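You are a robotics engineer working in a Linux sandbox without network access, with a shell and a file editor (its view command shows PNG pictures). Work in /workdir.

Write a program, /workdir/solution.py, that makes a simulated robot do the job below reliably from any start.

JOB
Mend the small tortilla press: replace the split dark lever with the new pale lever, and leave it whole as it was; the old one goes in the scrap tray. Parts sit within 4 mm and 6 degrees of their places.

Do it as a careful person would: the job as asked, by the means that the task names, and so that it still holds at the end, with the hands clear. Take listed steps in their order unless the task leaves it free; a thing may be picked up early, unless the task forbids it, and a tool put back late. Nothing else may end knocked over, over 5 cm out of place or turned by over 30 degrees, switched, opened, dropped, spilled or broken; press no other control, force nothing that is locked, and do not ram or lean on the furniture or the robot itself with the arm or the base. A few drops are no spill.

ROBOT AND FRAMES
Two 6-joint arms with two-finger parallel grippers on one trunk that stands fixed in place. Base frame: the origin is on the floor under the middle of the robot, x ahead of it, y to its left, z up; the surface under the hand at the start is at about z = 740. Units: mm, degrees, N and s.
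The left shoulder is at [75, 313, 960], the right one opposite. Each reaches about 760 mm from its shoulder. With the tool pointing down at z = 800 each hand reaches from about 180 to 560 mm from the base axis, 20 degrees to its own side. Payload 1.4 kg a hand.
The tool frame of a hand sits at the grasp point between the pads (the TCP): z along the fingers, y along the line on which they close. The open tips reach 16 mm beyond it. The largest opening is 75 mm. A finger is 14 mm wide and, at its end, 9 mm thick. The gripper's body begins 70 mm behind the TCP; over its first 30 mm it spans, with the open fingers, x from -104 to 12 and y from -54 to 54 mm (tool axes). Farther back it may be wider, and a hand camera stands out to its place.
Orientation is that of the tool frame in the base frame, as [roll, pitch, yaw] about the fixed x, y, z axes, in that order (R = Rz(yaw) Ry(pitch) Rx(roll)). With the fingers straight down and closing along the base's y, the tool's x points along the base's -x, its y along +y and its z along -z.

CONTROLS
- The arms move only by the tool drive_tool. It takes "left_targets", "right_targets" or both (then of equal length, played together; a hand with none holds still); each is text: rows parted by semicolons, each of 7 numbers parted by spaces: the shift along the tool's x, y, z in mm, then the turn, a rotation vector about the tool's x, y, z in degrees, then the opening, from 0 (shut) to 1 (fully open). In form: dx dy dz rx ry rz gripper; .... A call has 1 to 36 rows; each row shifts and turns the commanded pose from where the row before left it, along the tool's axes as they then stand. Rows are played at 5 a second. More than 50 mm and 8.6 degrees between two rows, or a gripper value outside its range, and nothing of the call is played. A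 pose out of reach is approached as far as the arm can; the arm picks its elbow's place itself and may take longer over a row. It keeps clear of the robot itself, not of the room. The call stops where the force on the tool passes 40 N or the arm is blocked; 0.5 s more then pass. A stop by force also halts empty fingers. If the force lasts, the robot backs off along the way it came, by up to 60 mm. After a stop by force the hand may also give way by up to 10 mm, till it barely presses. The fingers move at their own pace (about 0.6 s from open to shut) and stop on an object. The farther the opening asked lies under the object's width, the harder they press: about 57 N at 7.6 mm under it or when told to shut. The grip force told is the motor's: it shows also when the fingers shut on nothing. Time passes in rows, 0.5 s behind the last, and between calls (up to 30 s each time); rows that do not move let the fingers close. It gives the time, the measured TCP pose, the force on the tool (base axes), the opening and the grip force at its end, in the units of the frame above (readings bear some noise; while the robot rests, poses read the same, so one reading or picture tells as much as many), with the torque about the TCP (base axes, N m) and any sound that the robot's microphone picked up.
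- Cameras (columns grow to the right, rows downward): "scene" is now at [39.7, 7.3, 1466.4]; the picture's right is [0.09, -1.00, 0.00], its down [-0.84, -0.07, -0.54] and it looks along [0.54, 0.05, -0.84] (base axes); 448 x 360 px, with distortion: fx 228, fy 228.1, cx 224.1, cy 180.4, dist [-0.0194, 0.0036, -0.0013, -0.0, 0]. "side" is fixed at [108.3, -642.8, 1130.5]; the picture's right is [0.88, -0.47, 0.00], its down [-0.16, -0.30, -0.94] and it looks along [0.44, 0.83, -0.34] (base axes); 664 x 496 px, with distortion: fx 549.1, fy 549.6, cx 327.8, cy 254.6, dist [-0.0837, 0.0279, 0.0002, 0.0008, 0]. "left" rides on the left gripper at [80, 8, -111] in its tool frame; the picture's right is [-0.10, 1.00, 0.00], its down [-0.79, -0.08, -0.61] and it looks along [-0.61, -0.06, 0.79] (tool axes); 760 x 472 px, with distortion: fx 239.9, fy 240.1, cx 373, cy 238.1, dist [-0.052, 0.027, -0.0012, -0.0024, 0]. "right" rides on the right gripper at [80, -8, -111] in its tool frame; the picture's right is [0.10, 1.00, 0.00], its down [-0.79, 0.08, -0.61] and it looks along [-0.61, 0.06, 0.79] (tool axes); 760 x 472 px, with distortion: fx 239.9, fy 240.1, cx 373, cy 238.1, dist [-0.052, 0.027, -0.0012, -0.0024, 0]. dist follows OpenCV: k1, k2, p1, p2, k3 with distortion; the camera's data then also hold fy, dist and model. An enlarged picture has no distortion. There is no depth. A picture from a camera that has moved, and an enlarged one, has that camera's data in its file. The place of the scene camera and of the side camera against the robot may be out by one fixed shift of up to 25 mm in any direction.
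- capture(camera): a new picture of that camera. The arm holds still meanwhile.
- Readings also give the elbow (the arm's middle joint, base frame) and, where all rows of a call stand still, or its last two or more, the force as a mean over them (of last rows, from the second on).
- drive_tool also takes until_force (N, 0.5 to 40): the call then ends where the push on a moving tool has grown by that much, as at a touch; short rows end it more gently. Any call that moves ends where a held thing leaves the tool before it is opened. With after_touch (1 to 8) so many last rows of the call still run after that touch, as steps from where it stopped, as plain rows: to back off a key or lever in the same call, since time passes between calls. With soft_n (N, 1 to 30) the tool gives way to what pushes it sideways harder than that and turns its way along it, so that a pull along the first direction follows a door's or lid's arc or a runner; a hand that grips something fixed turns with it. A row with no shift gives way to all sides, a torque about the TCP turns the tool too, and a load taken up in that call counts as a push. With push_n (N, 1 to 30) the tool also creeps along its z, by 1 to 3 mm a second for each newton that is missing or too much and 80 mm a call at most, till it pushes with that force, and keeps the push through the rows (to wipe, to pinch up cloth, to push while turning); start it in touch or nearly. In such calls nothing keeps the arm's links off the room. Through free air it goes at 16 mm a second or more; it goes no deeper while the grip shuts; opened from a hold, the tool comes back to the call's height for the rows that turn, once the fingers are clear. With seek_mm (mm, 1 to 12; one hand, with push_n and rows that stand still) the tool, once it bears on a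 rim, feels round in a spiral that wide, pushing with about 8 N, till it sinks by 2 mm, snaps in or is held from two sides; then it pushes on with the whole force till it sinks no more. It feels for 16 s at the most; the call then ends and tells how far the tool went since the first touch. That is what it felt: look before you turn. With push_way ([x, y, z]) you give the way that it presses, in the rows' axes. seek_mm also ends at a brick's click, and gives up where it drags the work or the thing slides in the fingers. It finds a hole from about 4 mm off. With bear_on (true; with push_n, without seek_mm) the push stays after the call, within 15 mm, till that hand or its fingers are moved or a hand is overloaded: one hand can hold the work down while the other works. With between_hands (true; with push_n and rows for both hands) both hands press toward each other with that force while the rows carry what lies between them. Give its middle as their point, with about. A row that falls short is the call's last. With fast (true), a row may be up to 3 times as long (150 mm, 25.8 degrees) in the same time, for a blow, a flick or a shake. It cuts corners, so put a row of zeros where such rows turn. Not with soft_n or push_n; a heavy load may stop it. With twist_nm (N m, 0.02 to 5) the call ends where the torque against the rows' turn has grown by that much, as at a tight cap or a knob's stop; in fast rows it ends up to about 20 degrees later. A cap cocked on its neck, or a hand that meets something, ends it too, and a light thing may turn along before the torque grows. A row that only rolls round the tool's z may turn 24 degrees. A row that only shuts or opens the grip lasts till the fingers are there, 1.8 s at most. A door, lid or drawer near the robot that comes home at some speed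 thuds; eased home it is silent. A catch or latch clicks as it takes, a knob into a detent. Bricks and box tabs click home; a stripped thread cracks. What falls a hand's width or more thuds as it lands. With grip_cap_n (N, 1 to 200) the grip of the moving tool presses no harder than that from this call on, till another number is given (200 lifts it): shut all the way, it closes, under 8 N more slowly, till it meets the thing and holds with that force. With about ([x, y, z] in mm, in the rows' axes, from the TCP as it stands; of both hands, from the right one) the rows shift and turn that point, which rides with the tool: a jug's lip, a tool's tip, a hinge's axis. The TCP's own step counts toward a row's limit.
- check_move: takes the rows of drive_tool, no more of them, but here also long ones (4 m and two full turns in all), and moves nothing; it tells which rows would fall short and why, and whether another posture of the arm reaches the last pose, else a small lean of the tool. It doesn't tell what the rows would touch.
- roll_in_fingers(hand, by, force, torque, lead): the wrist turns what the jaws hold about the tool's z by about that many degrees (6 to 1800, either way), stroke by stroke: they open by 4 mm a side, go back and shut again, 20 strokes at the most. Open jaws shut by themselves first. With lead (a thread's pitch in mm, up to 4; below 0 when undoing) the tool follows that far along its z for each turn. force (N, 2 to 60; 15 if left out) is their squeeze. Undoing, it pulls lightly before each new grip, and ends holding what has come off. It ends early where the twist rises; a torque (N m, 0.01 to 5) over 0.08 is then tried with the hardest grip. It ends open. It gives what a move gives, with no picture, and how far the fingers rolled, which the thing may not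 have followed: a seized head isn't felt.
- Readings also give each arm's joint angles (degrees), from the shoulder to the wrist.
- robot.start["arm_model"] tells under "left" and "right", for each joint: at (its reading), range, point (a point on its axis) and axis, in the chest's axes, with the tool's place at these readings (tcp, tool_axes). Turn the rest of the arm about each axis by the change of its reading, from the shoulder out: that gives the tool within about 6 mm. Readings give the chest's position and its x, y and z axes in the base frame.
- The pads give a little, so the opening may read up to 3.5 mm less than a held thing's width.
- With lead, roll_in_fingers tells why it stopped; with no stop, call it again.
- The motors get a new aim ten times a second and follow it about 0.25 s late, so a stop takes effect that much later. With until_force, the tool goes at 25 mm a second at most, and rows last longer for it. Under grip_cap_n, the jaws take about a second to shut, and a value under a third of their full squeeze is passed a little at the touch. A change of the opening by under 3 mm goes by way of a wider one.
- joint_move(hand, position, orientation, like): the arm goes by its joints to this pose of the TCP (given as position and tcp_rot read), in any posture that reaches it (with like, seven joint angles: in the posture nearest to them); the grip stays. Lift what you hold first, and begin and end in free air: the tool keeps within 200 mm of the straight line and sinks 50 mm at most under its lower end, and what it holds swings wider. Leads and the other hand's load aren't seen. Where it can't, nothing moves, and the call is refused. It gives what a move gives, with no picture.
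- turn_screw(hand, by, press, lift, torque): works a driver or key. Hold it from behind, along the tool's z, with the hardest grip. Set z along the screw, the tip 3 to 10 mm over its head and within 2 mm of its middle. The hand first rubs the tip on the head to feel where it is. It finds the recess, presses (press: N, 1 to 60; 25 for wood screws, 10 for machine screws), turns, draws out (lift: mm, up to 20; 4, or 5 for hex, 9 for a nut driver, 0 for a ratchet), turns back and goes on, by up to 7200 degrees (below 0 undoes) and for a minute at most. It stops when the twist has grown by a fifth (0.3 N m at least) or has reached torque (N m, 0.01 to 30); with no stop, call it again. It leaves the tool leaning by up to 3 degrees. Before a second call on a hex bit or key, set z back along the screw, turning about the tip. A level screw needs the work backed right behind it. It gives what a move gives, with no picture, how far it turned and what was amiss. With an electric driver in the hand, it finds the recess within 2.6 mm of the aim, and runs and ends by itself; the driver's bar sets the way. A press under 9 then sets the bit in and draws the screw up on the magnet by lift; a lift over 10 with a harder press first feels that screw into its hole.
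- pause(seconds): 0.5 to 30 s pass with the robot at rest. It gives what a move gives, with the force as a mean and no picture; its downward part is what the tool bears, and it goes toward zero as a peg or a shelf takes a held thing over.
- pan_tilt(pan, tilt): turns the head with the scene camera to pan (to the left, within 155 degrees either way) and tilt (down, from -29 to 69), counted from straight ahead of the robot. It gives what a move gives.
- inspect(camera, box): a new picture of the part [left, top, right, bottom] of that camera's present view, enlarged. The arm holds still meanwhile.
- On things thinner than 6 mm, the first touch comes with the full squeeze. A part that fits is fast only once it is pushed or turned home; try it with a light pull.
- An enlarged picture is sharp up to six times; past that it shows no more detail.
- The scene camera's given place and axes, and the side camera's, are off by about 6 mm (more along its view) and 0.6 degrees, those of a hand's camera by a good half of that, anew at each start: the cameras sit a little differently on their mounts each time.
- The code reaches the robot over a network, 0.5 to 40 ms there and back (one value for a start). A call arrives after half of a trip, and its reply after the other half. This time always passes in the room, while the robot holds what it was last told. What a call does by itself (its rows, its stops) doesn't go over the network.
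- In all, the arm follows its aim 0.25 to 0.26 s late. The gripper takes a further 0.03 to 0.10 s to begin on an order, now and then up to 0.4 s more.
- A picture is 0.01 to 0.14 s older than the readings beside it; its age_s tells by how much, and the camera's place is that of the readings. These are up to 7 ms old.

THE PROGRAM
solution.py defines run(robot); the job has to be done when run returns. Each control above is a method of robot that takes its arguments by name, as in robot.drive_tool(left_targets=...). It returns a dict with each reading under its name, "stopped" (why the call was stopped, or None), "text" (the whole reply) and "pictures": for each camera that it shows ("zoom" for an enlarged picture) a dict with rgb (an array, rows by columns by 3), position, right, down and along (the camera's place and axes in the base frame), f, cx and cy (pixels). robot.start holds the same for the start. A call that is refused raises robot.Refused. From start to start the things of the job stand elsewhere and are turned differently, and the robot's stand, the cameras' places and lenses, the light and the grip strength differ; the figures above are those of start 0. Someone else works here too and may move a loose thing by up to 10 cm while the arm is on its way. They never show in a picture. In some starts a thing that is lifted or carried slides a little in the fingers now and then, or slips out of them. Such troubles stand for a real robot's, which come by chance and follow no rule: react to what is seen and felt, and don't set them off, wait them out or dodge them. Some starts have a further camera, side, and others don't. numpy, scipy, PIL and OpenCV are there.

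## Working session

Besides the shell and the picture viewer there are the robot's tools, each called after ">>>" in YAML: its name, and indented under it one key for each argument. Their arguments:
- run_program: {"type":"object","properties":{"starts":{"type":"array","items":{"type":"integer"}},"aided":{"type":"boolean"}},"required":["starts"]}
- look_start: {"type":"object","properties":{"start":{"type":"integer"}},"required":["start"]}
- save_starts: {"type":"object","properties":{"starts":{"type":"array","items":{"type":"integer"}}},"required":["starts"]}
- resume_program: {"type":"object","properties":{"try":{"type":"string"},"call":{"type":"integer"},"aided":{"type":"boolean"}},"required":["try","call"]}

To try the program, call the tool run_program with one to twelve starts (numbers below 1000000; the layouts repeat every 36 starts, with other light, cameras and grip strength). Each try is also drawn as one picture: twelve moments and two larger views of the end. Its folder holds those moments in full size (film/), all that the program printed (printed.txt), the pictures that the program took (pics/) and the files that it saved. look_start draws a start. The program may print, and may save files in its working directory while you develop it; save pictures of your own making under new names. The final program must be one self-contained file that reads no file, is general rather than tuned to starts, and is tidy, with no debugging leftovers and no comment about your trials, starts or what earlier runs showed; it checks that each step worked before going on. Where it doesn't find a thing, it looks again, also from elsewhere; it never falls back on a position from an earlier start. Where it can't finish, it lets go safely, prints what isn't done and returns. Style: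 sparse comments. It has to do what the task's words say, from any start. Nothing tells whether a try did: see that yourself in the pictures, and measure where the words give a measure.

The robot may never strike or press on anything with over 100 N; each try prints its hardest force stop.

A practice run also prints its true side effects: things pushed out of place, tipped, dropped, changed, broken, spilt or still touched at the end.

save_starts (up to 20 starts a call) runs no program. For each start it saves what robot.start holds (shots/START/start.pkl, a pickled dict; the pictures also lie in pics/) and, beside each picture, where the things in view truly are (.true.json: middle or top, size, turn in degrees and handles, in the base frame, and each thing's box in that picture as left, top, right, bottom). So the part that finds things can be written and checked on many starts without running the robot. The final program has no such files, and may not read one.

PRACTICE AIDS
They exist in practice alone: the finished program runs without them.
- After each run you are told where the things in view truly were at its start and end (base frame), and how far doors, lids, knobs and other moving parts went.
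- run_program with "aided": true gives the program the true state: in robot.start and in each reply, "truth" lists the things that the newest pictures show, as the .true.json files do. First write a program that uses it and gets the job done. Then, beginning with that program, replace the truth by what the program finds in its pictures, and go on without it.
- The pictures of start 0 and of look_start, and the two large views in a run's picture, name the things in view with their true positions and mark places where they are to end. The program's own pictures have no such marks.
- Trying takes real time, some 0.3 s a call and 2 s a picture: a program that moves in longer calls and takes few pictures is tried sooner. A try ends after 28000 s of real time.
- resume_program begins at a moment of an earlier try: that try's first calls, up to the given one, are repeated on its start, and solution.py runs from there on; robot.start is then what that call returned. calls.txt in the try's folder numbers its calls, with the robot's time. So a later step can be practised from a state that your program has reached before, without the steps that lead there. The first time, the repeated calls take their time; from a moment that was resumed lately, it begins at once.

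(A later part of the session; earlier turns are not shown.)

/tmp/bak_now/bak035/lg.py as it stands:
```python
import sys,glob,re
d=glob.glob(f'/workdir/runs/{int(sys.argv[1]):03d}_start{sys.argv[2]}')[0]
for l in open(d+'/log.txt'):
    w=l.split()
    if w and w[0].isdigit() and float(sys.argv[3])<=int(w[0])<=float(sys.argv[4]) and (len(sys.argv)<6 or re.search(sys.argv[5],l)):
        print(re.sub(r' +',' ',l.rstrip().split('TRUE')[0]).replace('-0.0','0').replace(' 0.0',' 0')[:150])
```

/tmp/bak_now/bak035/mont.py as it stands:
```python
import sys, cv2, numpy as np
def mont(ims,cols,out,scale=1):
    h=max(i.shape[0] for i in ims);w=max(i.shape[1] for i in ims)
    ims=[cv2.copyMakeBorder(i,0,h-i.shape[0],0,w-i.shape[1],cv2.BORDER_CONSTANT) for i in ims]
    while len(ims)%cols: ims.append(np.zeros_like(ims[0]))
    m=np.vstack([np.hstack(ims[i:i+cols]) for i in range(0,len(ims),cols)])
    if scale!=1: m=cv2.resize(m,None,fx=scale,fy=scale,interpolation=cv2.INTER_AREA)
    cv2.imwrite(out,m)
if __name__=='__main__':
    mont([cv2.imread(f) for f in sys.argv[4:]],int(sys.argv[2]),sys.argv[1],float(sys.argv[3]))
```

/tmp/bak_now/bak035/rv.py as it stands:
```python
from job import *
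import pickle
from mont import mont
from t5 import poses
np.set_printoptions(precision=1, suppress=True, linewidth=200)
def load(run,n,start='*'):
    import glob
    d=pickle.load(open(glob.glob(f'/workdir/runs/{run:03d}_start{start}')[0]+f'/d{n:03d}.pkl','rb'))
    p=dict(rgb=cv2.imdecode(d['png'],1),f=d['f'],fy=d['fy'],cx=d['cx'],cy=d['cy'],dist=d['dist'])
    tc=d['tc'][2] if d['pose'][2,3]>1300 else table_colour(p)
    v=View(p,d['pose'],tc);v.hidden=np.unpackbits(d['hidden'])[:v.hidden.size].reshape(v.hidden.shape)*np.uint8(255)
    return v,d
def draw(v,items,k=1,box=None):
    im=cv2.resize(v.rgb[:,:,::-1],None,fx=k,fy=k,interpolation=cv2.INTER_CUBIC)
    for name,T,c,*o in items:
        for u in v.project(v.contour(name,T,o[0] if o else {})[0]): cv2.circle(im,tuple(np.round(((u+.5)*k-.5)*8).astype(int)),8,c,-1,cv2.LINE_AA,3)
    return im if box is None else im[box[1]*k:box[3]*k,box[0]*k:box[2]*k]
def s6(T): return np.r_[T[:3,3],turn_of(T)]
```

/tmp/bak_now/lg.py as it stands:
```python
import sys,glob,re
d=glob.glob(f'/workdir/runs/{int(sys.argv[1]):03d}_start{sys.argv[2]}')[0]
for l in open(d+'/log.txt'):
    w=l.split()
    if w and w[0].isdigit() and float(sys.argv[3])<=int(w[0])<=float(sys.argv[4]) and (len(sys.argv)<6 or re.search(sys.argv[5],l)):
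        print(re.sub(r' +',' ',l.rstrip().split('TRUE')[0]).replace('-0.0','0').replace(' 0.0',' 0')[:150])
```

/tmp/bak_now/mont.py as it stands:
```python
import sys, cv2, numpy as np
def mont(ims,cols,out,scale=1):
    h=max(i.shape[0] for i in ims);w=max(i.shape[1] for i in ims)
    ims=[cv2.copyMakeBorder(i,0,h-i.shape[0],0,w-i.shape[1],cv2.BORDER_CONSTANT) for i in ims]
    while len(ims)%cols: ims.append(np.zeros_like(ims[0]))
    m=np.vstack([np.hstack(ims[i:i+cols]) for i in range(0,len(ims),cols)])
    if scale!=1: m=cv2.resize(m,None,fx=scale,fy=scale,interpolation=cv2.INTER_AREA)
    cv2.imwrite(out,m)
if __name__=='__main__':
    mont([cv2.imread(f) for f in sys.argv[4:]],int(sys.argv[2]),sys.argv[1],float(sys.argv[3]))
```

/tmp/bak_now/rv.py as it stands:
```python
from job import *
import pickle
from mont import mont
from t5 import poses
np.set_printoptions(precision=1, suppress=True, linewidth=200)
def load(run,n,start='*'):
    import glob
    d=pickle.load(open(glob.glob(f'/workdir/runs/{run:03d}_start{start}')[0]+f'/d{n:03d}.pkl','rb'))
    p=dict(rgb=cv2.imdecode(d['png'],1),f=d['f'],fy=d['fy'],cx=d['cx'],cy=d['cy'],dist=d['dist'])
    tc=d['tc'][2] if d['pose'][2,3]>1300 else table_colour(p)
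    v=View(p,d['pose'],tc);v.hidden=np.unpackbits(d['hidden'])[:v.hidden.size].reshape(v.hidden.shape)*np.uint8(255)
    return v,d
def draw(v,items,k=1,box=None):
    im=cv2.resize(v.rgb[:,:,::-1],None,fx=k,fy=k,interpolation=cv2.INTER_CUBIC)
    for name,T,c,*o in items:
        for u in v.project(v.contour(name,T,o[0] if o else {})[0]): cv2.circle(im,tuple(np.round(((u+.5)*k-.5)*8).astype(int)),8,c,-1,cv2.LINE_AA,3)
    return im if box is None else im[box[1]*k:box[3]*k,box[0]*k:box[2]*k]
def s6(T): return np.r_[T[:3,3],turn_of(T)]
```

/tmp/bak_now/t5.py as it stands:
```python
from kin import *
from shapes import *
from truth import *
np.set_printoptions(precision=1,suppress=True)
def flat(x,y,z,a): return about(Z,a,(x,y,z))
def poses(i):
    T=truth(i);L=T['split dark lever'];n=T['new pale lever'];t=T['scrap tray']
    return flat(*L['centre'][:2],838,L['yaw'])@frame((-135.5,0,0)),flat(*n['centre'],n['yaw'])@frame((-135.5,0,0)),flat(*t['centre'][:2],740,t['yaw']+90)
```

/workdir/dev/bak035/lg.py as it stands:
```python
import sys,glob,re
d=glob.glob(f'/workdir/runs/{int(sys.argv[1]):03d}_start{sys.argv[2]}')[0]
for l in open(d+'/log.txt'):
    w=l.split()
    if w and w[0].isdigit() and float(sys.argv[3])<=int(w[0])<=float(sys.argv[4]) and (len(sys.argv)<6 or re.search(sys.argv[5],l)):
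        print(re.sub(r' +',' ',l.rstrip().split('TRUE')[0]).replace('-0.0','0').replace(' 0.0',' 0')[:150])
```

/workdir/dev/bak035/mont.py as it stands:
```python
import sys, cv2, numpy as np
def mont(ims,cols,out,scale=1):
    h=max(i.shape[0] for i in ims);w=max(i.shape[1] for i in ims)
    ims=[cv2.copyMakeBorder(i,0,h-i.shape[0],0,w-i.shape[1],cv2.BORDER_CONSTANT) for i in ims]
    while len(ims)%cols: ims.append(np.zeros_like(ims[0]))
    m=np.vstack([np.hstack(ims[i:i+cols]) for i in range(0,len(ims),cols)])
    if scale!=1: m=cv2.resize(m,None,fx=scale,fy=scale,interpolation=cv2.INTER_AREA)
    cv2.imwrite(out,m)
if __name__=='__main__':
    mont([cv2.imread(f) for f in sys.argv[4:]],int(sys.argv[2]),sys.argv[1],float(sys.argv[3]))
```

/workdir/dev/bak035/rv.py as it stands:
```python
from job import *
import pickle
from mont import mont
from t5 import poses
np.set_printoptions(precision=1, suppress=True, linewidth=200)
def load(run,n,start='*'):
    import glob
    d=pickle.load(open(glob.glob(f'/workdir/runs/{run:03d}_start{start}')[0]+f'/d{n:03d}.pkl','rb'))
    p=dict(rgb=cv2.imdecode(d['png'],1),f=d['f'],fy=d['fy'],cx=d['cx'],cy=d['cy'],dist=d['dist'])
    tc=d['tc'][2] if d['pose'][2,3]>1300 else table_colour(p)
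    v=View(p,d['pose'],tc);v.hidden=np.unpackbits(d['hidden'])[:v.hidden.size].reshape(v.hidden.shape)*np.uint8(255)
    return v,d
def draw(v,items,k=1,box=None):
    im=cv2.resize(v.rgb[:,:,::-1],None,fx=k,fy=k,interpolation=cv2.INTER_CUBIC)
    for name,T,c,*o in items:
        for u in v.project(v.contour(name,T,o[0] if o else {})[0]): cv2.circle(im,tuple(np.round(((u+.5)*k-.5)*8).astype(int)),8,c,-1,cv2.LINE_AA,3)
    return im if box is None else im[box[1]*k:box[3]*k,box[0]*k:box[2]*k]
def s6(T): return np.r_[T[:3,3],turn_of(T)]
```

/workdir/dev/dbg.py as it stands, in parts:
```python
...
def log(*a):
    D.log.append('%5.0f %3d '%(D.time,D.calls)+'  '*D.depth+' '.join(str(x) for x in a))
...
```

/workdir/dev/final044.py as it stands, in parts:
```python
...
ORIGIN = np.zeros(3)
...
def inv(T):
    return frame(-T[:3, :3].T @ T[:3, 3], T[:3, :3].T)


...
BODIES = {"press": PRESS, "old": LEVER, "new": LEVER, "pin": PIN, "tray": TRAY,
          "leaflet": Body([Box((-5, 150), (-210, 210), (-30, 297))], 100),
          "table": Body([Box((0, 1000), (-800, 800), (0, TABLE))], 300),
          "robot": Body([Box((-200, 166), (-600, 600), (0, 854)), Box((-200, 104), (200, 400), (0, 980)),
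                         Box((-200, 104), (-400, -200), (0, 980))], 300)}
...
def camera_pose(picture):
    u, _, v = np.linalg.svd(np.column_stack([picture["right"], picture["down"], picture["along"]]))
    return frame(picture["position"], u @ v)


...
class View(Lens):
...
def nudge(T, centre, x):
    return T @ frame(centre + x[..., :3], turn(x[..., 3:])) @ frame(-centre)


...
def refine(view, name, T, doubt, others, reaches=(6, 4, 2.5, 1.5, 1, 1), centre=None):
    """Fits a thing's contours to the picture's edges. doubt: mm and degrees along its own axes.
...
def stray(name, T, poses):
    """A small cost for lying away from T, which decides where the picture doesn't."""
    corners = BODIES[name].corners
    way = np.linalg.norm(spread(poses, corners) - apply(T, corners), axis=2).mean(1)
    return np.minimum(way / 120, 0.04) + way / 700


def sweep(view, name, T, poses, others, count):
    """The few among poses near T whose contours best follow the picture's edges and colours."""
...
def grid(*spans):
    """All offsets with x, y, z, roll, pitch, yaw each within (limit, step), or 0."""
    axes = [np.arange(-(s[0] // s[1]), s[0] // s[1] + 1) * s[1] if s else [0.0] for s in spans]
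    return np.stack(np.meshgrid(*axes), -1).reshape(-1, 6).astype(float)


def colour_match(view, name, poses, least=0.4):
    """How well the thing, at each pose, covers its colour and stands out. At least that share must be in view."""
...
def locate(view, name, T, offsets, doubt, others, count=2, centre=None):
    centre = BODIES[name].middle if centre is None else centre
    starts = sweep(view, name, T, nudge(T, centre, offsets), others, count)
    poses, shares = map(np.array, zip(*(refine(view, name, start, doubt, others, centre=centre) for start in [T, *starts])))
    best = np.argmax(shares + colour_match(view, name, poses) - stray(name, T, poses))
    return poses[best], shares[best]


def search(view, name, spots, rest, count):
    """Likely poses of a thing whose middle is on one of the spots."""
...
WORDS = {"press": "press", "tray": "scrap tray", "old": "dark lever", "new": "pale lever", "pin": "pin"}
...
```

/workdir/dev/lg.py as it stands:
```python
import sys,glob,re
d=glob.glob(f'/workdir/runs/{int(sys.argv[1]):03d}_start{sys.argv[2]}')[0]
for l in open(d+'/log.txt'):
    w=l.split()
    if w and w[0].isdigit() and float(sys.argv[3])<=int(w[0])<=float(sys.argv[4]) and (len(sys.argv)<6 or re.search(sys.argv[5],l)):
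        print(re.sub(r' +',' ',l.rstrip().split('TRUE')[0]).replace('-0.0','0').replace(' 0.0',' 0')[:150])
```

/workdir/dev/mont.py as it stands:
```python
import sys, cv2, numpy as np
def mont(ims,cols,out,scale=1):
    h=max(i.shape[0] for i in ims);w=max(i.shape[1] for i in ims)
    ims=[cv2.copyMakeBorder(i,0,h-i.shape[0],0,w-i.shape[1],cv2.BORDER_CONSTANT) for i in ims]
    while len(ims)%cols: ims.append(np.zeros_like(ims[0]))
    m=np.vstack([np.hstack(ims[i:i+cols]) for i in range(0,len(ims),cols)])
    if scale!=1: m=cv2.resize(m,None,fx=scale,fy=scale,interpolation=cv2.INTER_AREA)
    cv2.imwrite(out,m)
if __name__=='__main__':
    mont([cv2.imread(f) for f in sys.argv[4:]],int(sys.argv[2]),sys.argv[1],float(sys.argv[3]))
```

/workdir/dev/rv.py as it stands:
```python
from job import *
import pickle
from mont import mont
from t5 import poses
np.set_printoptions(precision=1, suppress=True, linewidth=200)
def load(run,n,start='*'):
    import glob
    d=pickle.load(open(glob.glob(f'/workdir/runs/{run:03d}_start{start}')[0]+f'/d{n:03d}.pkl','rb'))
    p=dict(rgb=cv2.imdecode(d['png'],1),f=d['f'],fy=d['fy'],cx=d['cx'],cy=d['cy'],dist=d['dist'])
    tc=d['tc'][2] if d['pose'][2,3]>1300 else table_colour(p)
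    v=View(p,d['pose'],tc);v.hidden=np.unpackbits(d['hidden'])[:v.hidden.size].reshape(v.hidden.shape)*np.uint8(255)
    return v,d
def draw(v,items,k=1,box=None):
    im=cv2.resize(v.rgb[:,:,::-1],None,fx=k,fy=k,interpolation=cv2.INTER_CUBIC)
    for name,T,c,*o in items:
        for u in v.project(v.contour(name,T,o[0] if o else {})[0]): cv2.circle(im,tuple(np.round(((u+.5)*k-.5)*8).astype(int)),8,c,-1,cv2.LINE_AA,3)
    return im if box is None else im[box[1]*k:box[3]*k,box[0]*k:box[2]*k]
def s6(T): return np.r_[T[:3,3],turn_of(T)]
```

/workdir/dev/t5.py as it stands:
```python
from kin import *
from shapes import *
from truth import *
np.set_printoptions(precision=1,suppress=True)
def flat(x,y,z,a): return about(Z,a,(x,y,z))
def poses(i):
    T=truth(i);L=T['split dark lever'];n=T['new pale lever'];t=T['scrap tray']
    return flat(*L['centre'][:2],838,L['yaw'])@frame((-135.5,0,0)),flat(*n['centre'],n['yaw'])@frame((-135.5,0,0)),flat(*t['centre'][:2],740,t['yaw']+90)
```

View /tmp/m1.png

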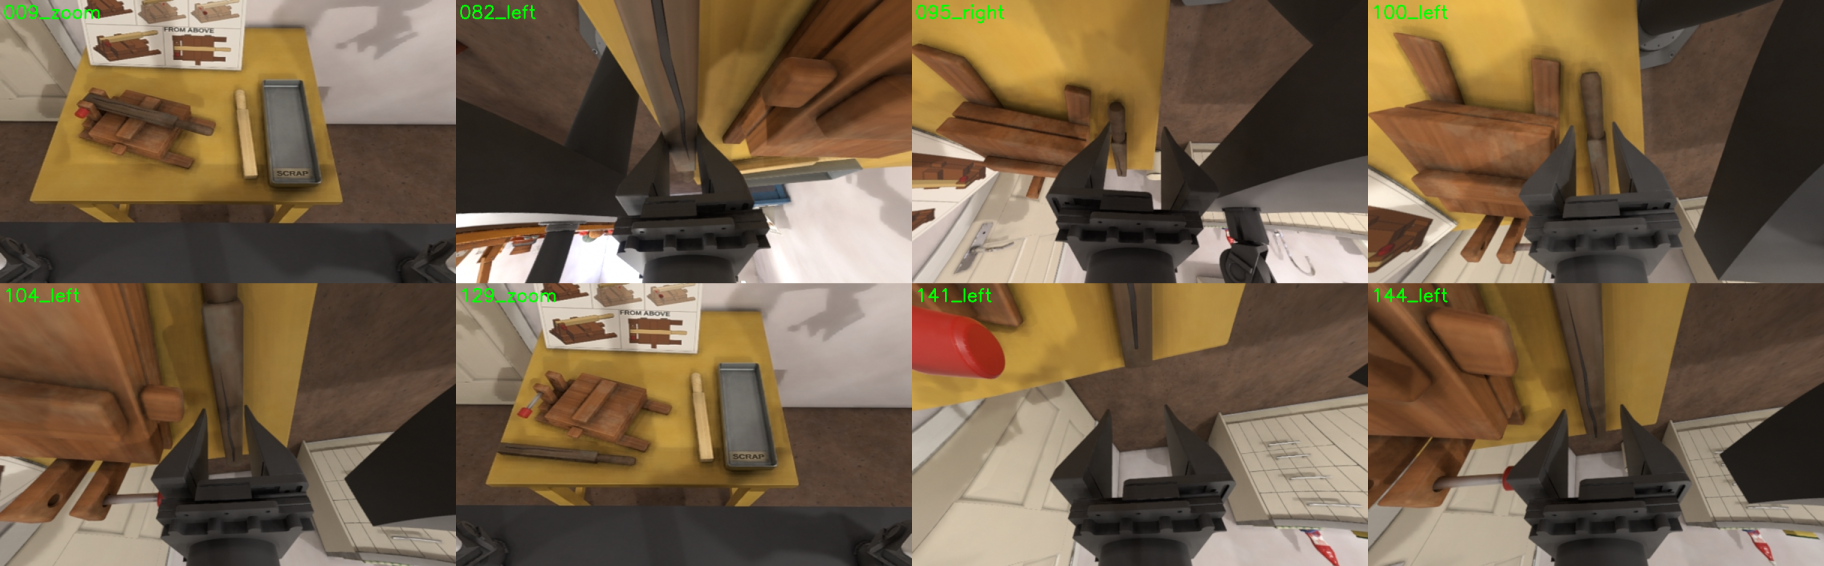

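View /tmp/m.png

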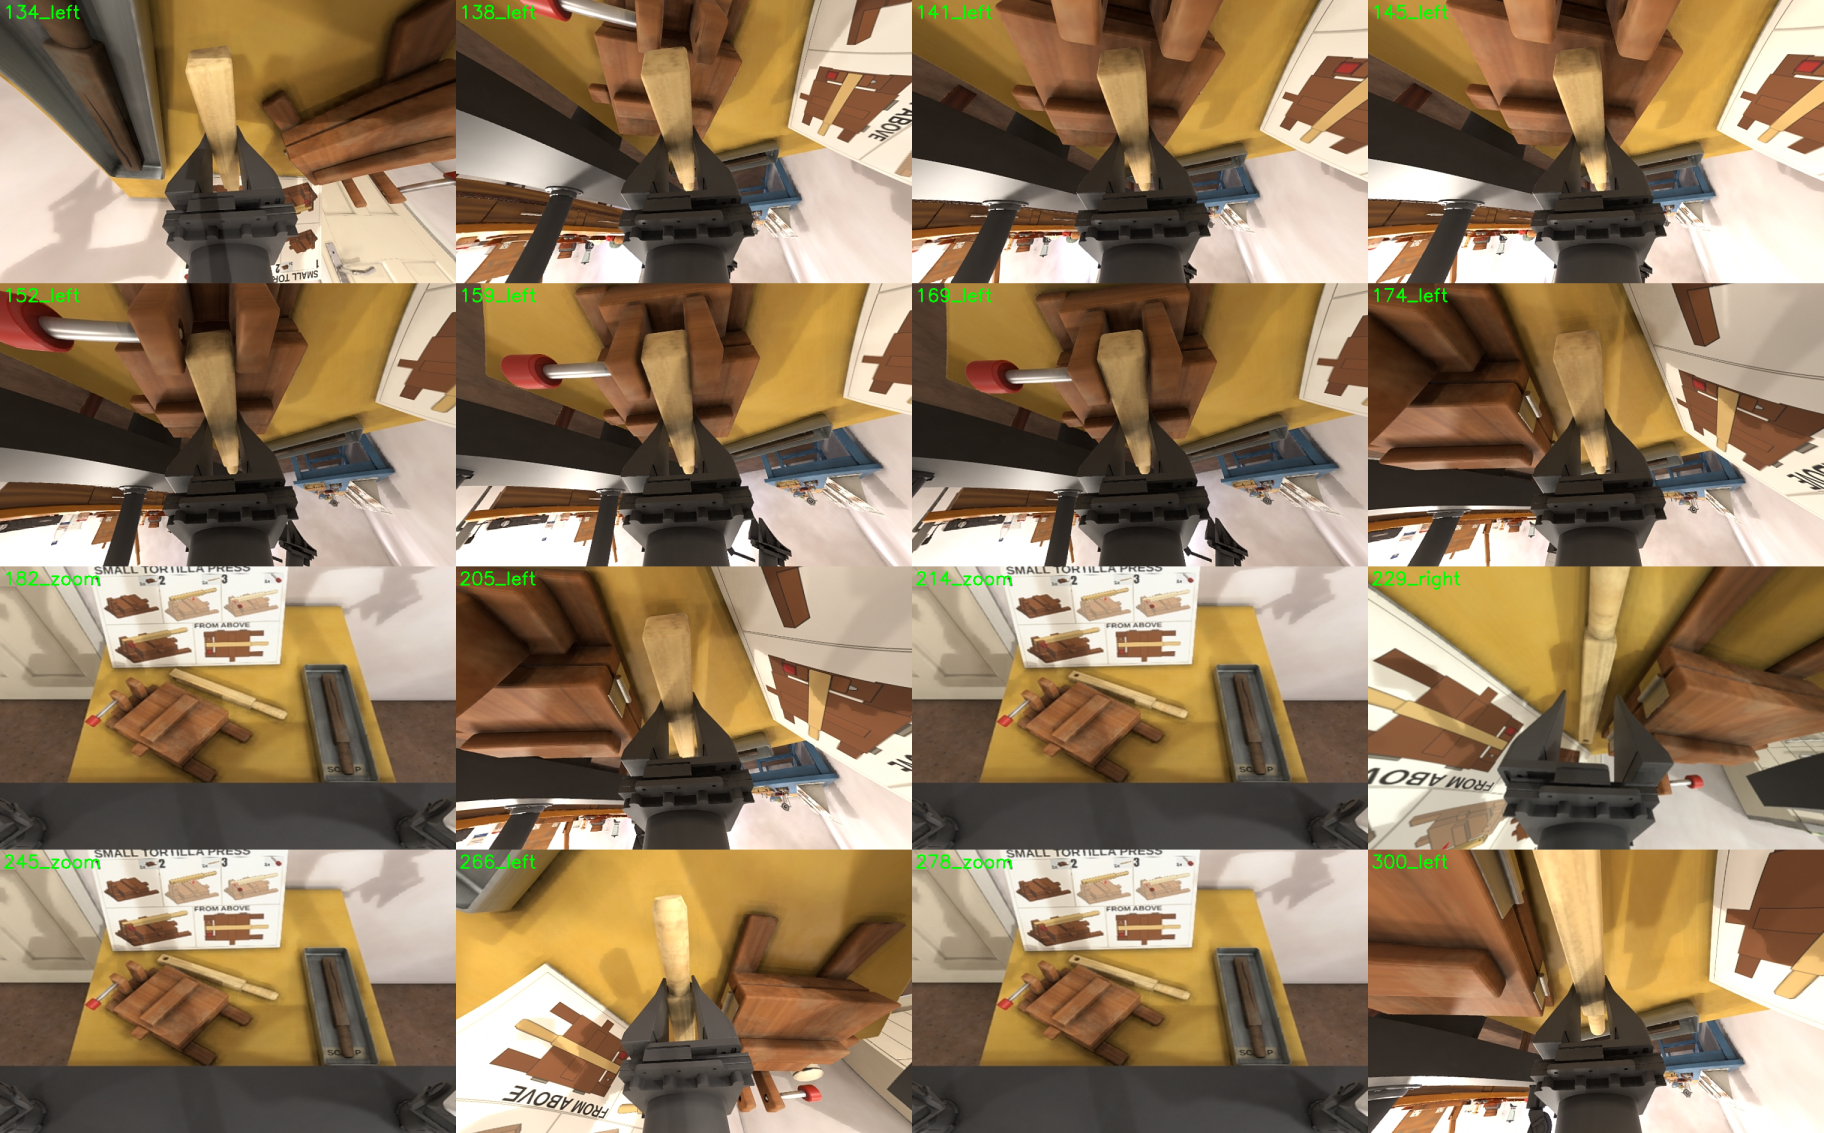

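```bash
cd /workdir/runs; cat 04[0-24]_start*/printed.txt | grep -o "Setback:.*" | sed 's/stopped in row.*): //; s/; the comm.*//' | sort | uniq -c | sort -rn; grep -l "in the lever's way" 03[5-9]_start*/printed.txt 04*_start*/printed.txt; cd ../dev; python3 lg.py 45 182 195 290
```

```text
      9 Setback: the dark lever isn't where it was.
      6 Setback: the right arm fell short: the held thing left the tool
      4 Setback: the left arm fell short: out of reach.
      3 Setback: the pale lever isn't where it was.
      2 Setback: the pale lever has left the fingers.
      2 Setback: the pale lever doesn't come up.
      2 Setback: the left arm fell short: the held thing left the tool
      2 Setback: the hand doesn't get to the dark lever.
      2 Setback: something is in the lever's way.
      1 Setback: the scrap tray isn't where it was.
      1 Setback: the press isn't where it was.
      1 Setback: the dark lever has left the fingers.
041_start128/printed.txt
044_start182/printed.txt
 196 101 move_lever new
 196 101 plan left x 62.0 tw 0 p 17 from [ 276.3 -141.4 754. ] 20 to [418.5 198.1 838. ] -125 seat
 196 101 grasp left new
 212 106 #21 new q0.81 c0.90 d -14.8 -2.4 9.9 0.1 0.2 -0.5
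 216 109 #22 new q0.87 c0.95 d -3.2 0.2 -0.3 -0.1 0.2 -0.4
 220 111 settle 2.9 [-1.3 2. 1.4] F [1.0, -3.4, -0.1]
 226 116 settle 1.0 [-0.1 -0.7 -0.7] F [1.9, -4.4, 0.1]
 227 117 fingers 0 27.1 54.8
 227 117 lift left
 229 119 #23 new q0.93 c0.66 d 1.0 -0.8 -0.1 -0.1 -0.8 0.6
 229 119 hold [61. 0.1 7.6] pitch 16.2 w 27.1 on press 374.9 71.4 -28.1 0.4 -0.8 145.1
 229 119 seat left
 238 122 #24 new q0.89 c0.77 d -0.7 0.1 1.0 0 -1.8 0.4
 238 122 hold [61.9 -0.4 4.7] pitch 14.4 w 27.1 on press 17.8 -9.0 51.8 -0.8 -1.2 16.5
 238 122 #24 press q0.81 c0.68 d 3.0 0.3 0.1 0 -0.3 -0.4
 250 130 settle 3.2 [-0.7 -1.7 -2.4] F [0.6, -0.9, 2.3]
 250 131 #25 new q0.86 c0.63 d 0.1 0 0.2 0 0.5 0
 250 131 hold [61.8 -0.4 5. ] pitch 14.8 w 27.1 on press 45.0 -1.3 5.3 -0.6 0.1 16.0
 250 131 #25 press q0.83 c0.65 d 1.0 0.7 -0.4 0 0 0
 258 137 settle 2.9 [-0.2 -1.3 -2.6] F [-0.8, -0.2, 1.7]
 258 138 #26 new q0.95 c0.46 d 0.3 -0.1 -0.5 0 1.4 -0.4
 258 138 hold [61.3 0.1 7.1] pitch 16.3 w 27.1 on press 44.5 -0.8 5.0 -0.6 1.3 15.4
 258 138 #26 press q0.83 c0.65 d 0.3 -0.3 0 -0.1 -0.1 0.1
 258 138 bring
 262 141 settle 0.6 [-0.1 0.3 -0.4] F [-0.8, -0.3, 0.2]
 270 143 #27 new q0.95 c0.59 d -0.1 0 0.2 0 0.1 0
 270 143 hold [61.5 0.1 6.9] pitch 16.3 w 27.1 on press 19.7 0.3 3.3 -0.7 0 5.2
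 270 143 #27 press q0.83 c0.68 d -0.7 -0.7 0.5 0 0.1 0
 280 149 settle 1.0 [ 0.1 0.4 -0.9] F [1.1, -0.4, 0.9]
 280 150 #28 new q0.89 c0.62 d -0.1 0 0 0 0 0
 280 150 hold [61.5 0.1 6.9] pitch 16.3 w 27.1 on press -0.3 0.5 1.6 0.1 -0.2 0
 280 150 #28 press q0.72 c0.68 d -0.3 0.2 -0.7 -0.1 0 -0.1
 280 150 bring
 280 150 release left
 280 150 let_go left
 283 151 fingers 37.1 37.6 0.1
 284 152 fingers 54.0 54.5 0.1
 286 153 check_pivot
 290 156 #29 press q0.75 c0.64 d -2.4 0.5 1.2 0.3 0.3 0.2
 290 156 #29 new q0.98 c0.55 d 0 0 0 0 0 0
 290 156 #29 pin q0.85 c0.36 d 0.4 0.1 0 0 0 0.6
 290 156 fork out 55.6 new 0 
 290 156 hole 000 False
 290 156 drive_pin
 290 156 slide_pin [np.float64(55.59891064836596), 42, 30, 20, 12]
 290 156 grasp_knob
```

```bash
cd /workdir/dev; t=$(grep "!!" ../runs/041_start128/log.txt | head -3); echo "$t"; T=$(grep "way" ../runs/041_start128/log.txt | head -1 | awk '{print $1}'); python3 lg.py 41 128 $((T-45)) $T; grep -H "out of reach" ../runs/04[0-2]_start*/log.txt | cut -c1-170;  grep -H "press isn't" ../runs/04[0-2]_start*/log.txt | cut -c1-170
```

```text
  184  87     !! grasp Trouble("the pale lever isn't where it was")
  269 129     !! grasp Trouble('the left arm fell short: out of reach')
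  308 147     !! grasp Trouble('the left arm fell short: out of reach')
 439 213 settle 1.3 [-0.3 -0.2 1.2] F [-0.4, -0.8, 0.1]
 447 216 #49 new q0.48 c0.88 d -1.9 0.1 -5.5 0 -1.9 0.1
 447 216 hold [62.5 0. 8.1] pitch 28.7 w 27.4 on press 22.0 3.9 -0.4 -0.3 -1.6 4.1
 447 216 #49 press q0.69 c0.41 d -1.2 -1.5 0.8 -0.1 0.1 0.3
 453 219 settle 1.9 [-1.2 -0.4 1.4] F [-0.8, -0.4, -0.6]
 453 220 #50 new q0.44 c0.78 d 1.3 -0.1 -0.4 0 -0.1 0
 453 220 hold [62.5 0. 8.1] pitch 28.7 w 27.4 on press 42.7 0.1 2.4 -0.1 0.1 16.2
 453 220 #50 press q0.71 c0.51 d 1.4 0.9 -1.2 0.1 -0.2 -0.2
 457 223 settle 1.0 [ 0.7 -0.4 0.5] F [-0.1, -1.1, 1.3]
 457 224 #51 new q0.47 c0.80 d 1.0 0 -0.2 0 0 0
 457 224 hold [62.5 0. 8.1] pitch 28.7 w 27.4 on press 44.6 0.8 2.5 -0.3 0.2 16.1
 457 224 #51 press q0.72 c0.52 d 1.5 0.5 0.3 0 0.2 -0.1
 457 224 bring
 461 227 settle 1.1 [-0.6 -0.8 0.3] F [1.9, -0.3, -0.9]
 468 229 #52 new q0.49 c0.81 d 0.7 0 0.4 0 0.4 0
 468 229 hold [62.5 0. 8.1] pitch 28.7 w 27.4 on press 20.9 1.1 1.8 -0.1 0 5.3
 468 229 #52 press q0.71 c0.44 d -1.5 -0.5 0.7 -0.1 -0.1 0.3
 482 239 settle 20.4 [18.2 1. -7.1] F [0.9, -3.7, 2.8]
 482 240 #53 new q0.48 c0.78 d 0.5 0 0.5 0 0.5 0.1
 482 240 hold [62.5 0. 8.1] pitch 28.7 w 27.4 on press 20.2 1.4 -6.3 0.4 -4.4 -2.2
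 482 240 #53 press q0.67 c0.45 d -1.1 -3.1 -1.4 -0.2 0.1 0.1
 482 240 !! bring Trouble("something is in the lever's way")
 482 240 recover
../runs/040_start110/log.txt:  198 101       !! settle Trouble('the left arm fell short: out of reach')
../runs/041_start128/log.txt:  269 129     !! grasp Trouble('the left arm fell short: out of reach')
../runs/041_start128/log.txt:  308 147     !! grasp Trouble('the left arm fell short: out of reach')
../runs/041_start128/log.txt:  347 165     !! grasp Trouble('the left arm fell short: out of reach')
../runs/040_start114/log.txt:  104  54     !! grasp Trouble("the press isn't where it was")
```

```bash
cd /workdir/dev; python3 - <<'E'
import cv2,numpy as np,json
from mont import mont
ims=[]
for f in ['044_start182/pics/152_left.png','044_start182/pics/159_left.png','044_start182/pics/169_left.png','045_start182/d026.jpg','045_start182/d027.jpg','045_start182/d028.jpg']:
    im=cv2.imread('../runs/'+f)[:330,130:580];cv2.putText(im,f[-12:],(5,30),0,0.7,(0,255,0),2);ims.append(im)
    if f.endswith('png'): print(json.load(open('../runs/'+f[:-3]+'json'))['position'])
mont(ims,3,'/tmp/m.png',1.3)
E
awk '{print $1,$2,$4}' ../runs/044_start182/calls.txt | sed -n 108,150p | tr '\n' ';'
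```

```text
[430.7, 211.6, 927.6]
[444.9, 224.3, 926.1]
[445.8, 228.8, 925.0]
108 202.9 drive_tool;109 205.7 drive_tool;110 205.7 capture;111 213.4 drive_tool;112 214.2 drive_tool;113 214.2 capture;114 218.6 drive_tool;115 219.4 drive_tool;116 219.4 capture;117 221.0 drive_tool;118 222.1 drive_tool;119 222.9 drive_tool;120 222.9 capture;121 225.4 drive_tool;122 226.5 drive_tool;123 227.2 drive_tool;124 235.0 drive_tool;125 235.7 drive_tool;126 235.7 capture;127 239.3 drive_tool;128 240.4 drive_tool;129 241.6 drive_tool;130 242.7 drive_tool;131 243.4 drive_tool;132 243.4 capture;133 245.5 drive_tool;134 246.6 drive_tool;135 247.7 drive_tool;136 248.9 drive_tool;137 250.0 drive_tool;138 251.1 drive_tool;139 252.2 drive_tool;140 252.9 drive_tool;141 253.0 capture;142 254.4 drive_tool;143 255.1 drive_tool;144 257.4 drive_tool;145 262.4 drive_tool;146 262.5 capture;147 264.6 drive_tool;148 265.4 drive_tool;149 266.7 drive_tool;150 268.1 drive_tool;
```

View /tmp/m.png

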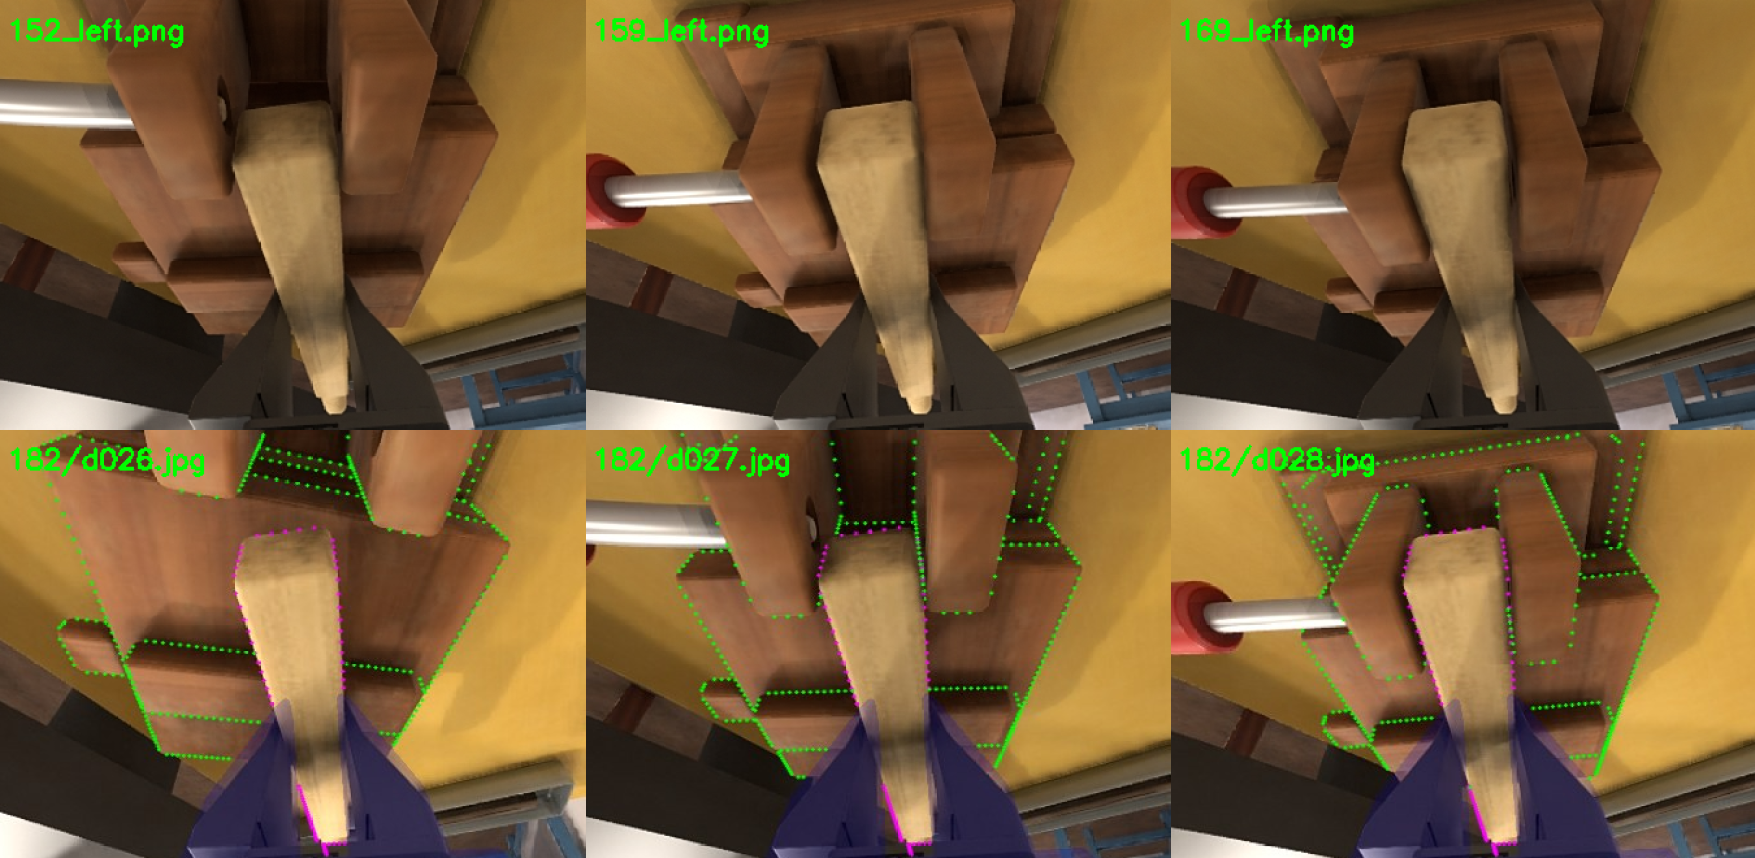

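```bash
cd /workdir/dev; cat > t45.py <<'E'
from rv import *
import json,glob
def pic(run,name):
    d=glob.glob(f'/workdir/runs/{run}')[0]+'/pics/'+name
    j=json.load(open(d+'.json'));j['rgb']=cv2.imread(d+'.png')[:,:,::-1].copy();return j
v,d=load(45,28,182)
best=min(glob.glob('/workdir/runs/045_start182/pics/*_left.png'),key=lambda f:np.abs(cv2.imread(f)[:,:,::-1].astype(int)-v.rgb).mean())
c0=camera_pose(pic('045_start182',best.split('/')[-1][:-4]));print(best)
ims=[];rng=np.random.default_rng(0)
for n in ('159_left','169_left'):
    p=pic('044_start182',n);c=camera_pose(p)
    pose=d['pose']@inv(c0)@c
    vv=View(p,pose,d['tc'][0]);vv.hidden=v.hidden
    held=pose@inv(d['pose'])@d['T']
    others=dict(d['others'])
    H,q=locate(vv,'new',held,grid((30, 2), 0, (4, 4), 0, (12, 3), 0), [15, 1, 3, 1, 8, 1],others,centre=X*62);print('held',q,s6(inv(held)@H))
    others['new']=H
    for k in range(8):
        P=nudge(d['at']['press'],ORIGIN,rng.normal(size=6)*[1.5,1.5,1.5,.3,.3,.3]*(k>0))
        T,q=locate(vv,'press',P,grid((24, 2), (15, 3), (7, 7), 0, 0, (3, 1.5)),[12,12,8,2,2,3],others,3)
        print(n,round(q,2),colour_match(vv,'press',T[None]).round(2),s6(inv(d['at']['press'])@T),'lever',s6(inv(T)@H))
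        if k==0: ims.append(draw(vv,[('press',T,(0,255,0),others),('new',H,(255,0,255))],2,(130,0,580,380)))
mont(ims,2,'/tmp/m.png',1)
E
python3 t45.py
```

```text
/workdir/runs/045_start182/pics/179_left.png
held 0.8653103694984323 [-0.1 -0.1  2.9 -0.   5.  -0.2]
159_left 0.73 [0.5] [-0.9 -1.4 -1.1 -0.4 -0.1 -0.1] lever [0.5 1.  2.  0.3 0.1 0.1]
159_left 0.53 [0.7] [-7.5 -1.5 -1.1 -0.3 -0.1 -0.2] lever [7.1 1.1 2.  0.2 0.1 0.3]
159_left 0.53 [0.8] [-11.2  -1.6  -1.   -0.3   0.1  -0.1] lever [10.8  1.2  1.9  0.2 -0.2  0.1]
159_left 0.55 [0.7] [-5.4 -3.5 -0.8  0.6  0.   0.1] lever [ 5.   3.1  1.6 -0.7 -0.  -0.1]
159_left 0.59 [0.7] [-4.4 -1.7 -1.2 -0.2 -0.  -0.2] lever [4.  1.3 2.1 0.1 0.  0.3]
159_left 0.53 [0.8] [-12.9  -2.   -1.   -0.1   0.   -0.2] lever [12.5  1.6  1.9 -0.  -0.1  0.2]
159_left 0.52 [0.8] [-9.5 -1.8 -1.1 -0.1 -0.1 -0.2] lever [9.1 1.4 2.  0.  0.1 0.3]
159_left 0.53 [0.7] [-7.3 -1.5 -1.  -0.3  0.  -0.3] lever [ 6.9  1.1  1.9  0.2 -0.   0.3]
held 0.8766788804599565 [ 0.2 -0.3  2.   0.   4.8 -0.2]
169_left 0.59 [0.7] [-6.1 -1.5 -1.  -0.2 -0.  -0.3] lever [ 1.8 -0.9 -0.4  0.3 -0.1  0.2]
169_left 0.69 [0.4] [-1.4 -1.3 -1.1 -0.3 -0.  -0.1] lever [-2.9 -1.1 -0.3  0.5 -0.1  0.1]
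169_left 0.69 [0.4] [-1.4 -1.3 -1.  -0.4 -0.  -0.1] lever [-2.9 -1.1 -0.3  0.5 -0.1  0.1]
169_left 0.6 [0.6] [-4.6 -1.3 -1.1 -0.3  0.1 -0.2] lever [ 0.3 -1.  -0.3  0.4 -0.2  0.2]
169_left 0.69 [0.4] [-1.4 -1.3 -1.1 -0.4 -0.  -0.1] lever [-2.9 -1.1 -0.3  0.5 -0.1  0.1]
169_left 0.55 [0.7] [-13.4  -1.8  -0.9  -0.    0.1  -0.2] lever [ 9.  -0.5 -0.4  0.2 -0.2  0.2]
169_left 0.54 [0.7] [-8.5 -1.4 -1.4 -0.1 -0.3 -0.5] lever [ 4.2 -1.  -0.   0.2  0.2  0.4]
169_left 0.56 [0.7] [-6.  -3.4 -0.7  0.7  0.3  0.2] lever [ 1.7  1.  -0.7 -0.6 -0.4 -0.2]
```

View /tmp/m.png

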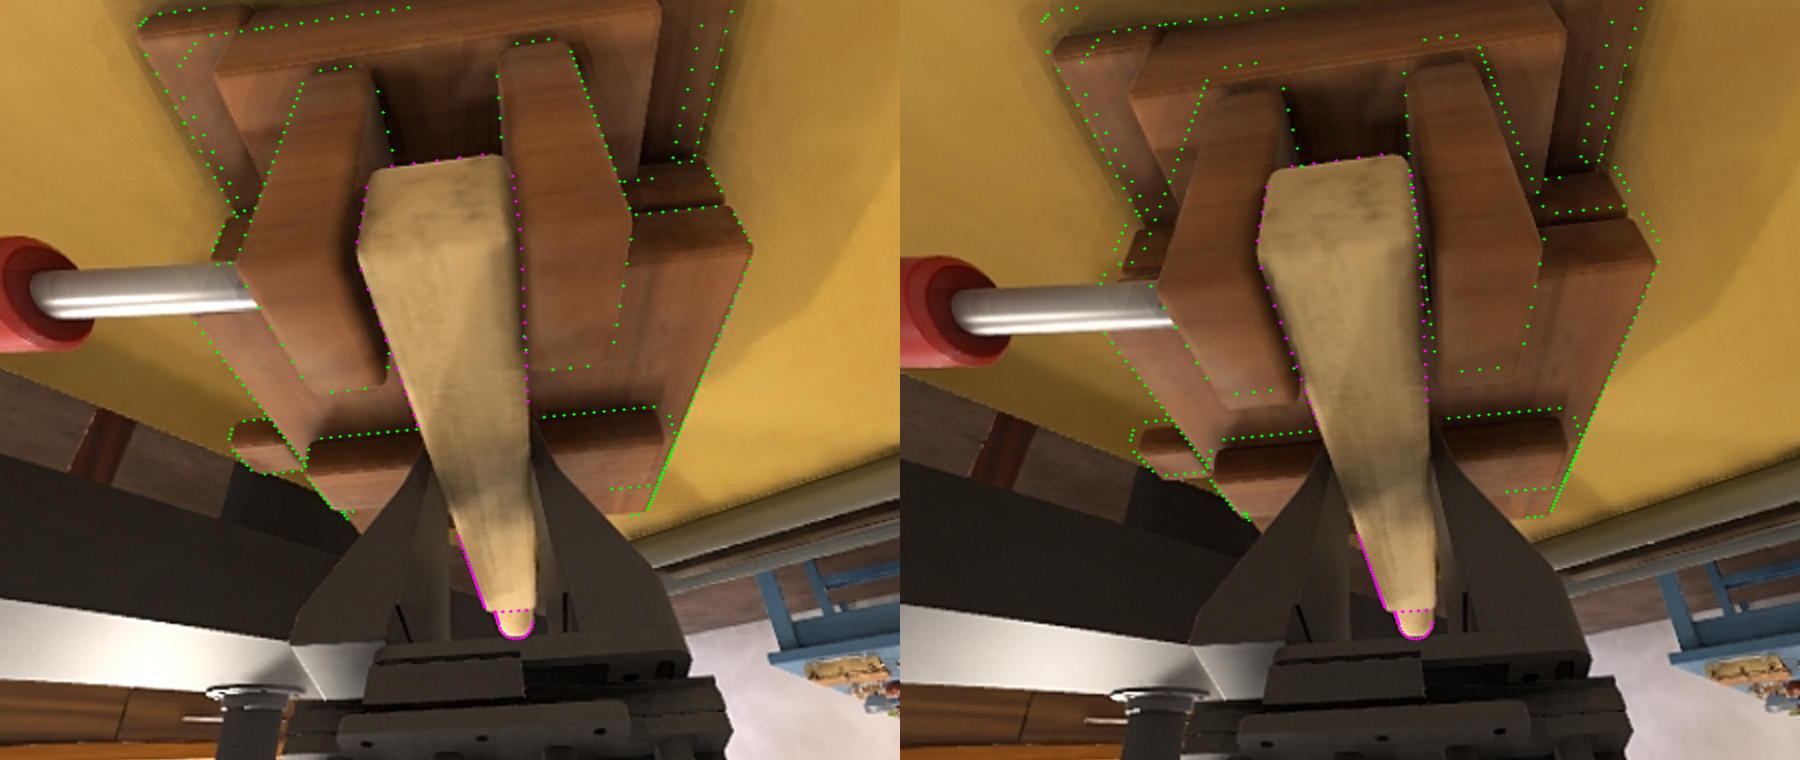

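```bash
cd /workdir/dev; nproc; cat > t46.py <<'E'
import os;os.environ['OMP_NUM_THREADS']='1';os.environ['OPENBLAS_NUM_THREADS']='1'
from rv import *
import glob,re,sys
from multiprocessing import Pool
cv2.setNumThreads(1)
NAME=sys.argv[1]
def cands(view,name,T,offsets,doubt,others,count,centre=None):
    centre = BODIES[name].middle if centre is None else centre
    starts = sweep(view, name, T, nudge(T, centre, offsets), others, count)
    poses, shares = map(np.array, zip(*(refine(view, name, start, doubt, others, centre=centre) for start in [T, *starts])))
    return poses,shares,colour_match(view,name,poses),stray(name,T,poses)
def work(a):
    run,start,n=a
    v,d=load(run,n,start)
    if v.pose[2,3]>1300 or NAME not in d['at']: return None
    others={k:T for k,T in d['at'].items() if k in WORDS}
    if d['name'] in('old','new') and d['name'] not in others:
        others[d['name']]=locate(v,d['name'],d['T'],grid((30, 2), 0, (4, 4), 0, (12, 3), 0), [15, 1, 3, 1, 8, 1],others,centre=X*62)[0]
    rng=np.random.default_rng(n);out=[]
    for k in range(3):
        P=nudge(d['at'][NAME],ORIGIN,rng.normal(size=6)*[1.5,1.5,1.5,.3,.3,.3]*(k>0))
        if NAME=='pin':
            out.append(cands(v,'pin',P,grid(0, (63, 1.5), 0, 0, 0, 0), [0.7, 8, 0.3, 1, 0, 3],others,2))
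        else: out.append(cands(v,NAME,P,grid((24, 2), (15, 3), (7, 7), 0, 0, (3, 1.5)),[12,12,8,2,2,3],others,3))
    return a,out
jobs=[]
for f in sorted(glob.glob('/workdir/runs/04[0-35]_start*/log.txt')):
    run,start=map(int,re.search(r'(\d+)_start(\d+)',f).groups())
    ns=sorted({int(m) for m in re.findall(r'#(\d+) %s q'%NAME,open(f).read())})
    jobs+=[(run,start,n) for n in ns if n>5]
print(len(jobs))
with Pool(os.cpu_count()) as p: res=[r for r in p.map(work,jobs,4) if r]
pickle.dump(res,open(f'/tmp/cands_{NAME}.pkl','wb'))
E
time python3 t46.py press
```

```text
2
1303
Still running in the background as job /tmp/bash_jobs.1000/0a6acf6beda1 (pid 5627).
```

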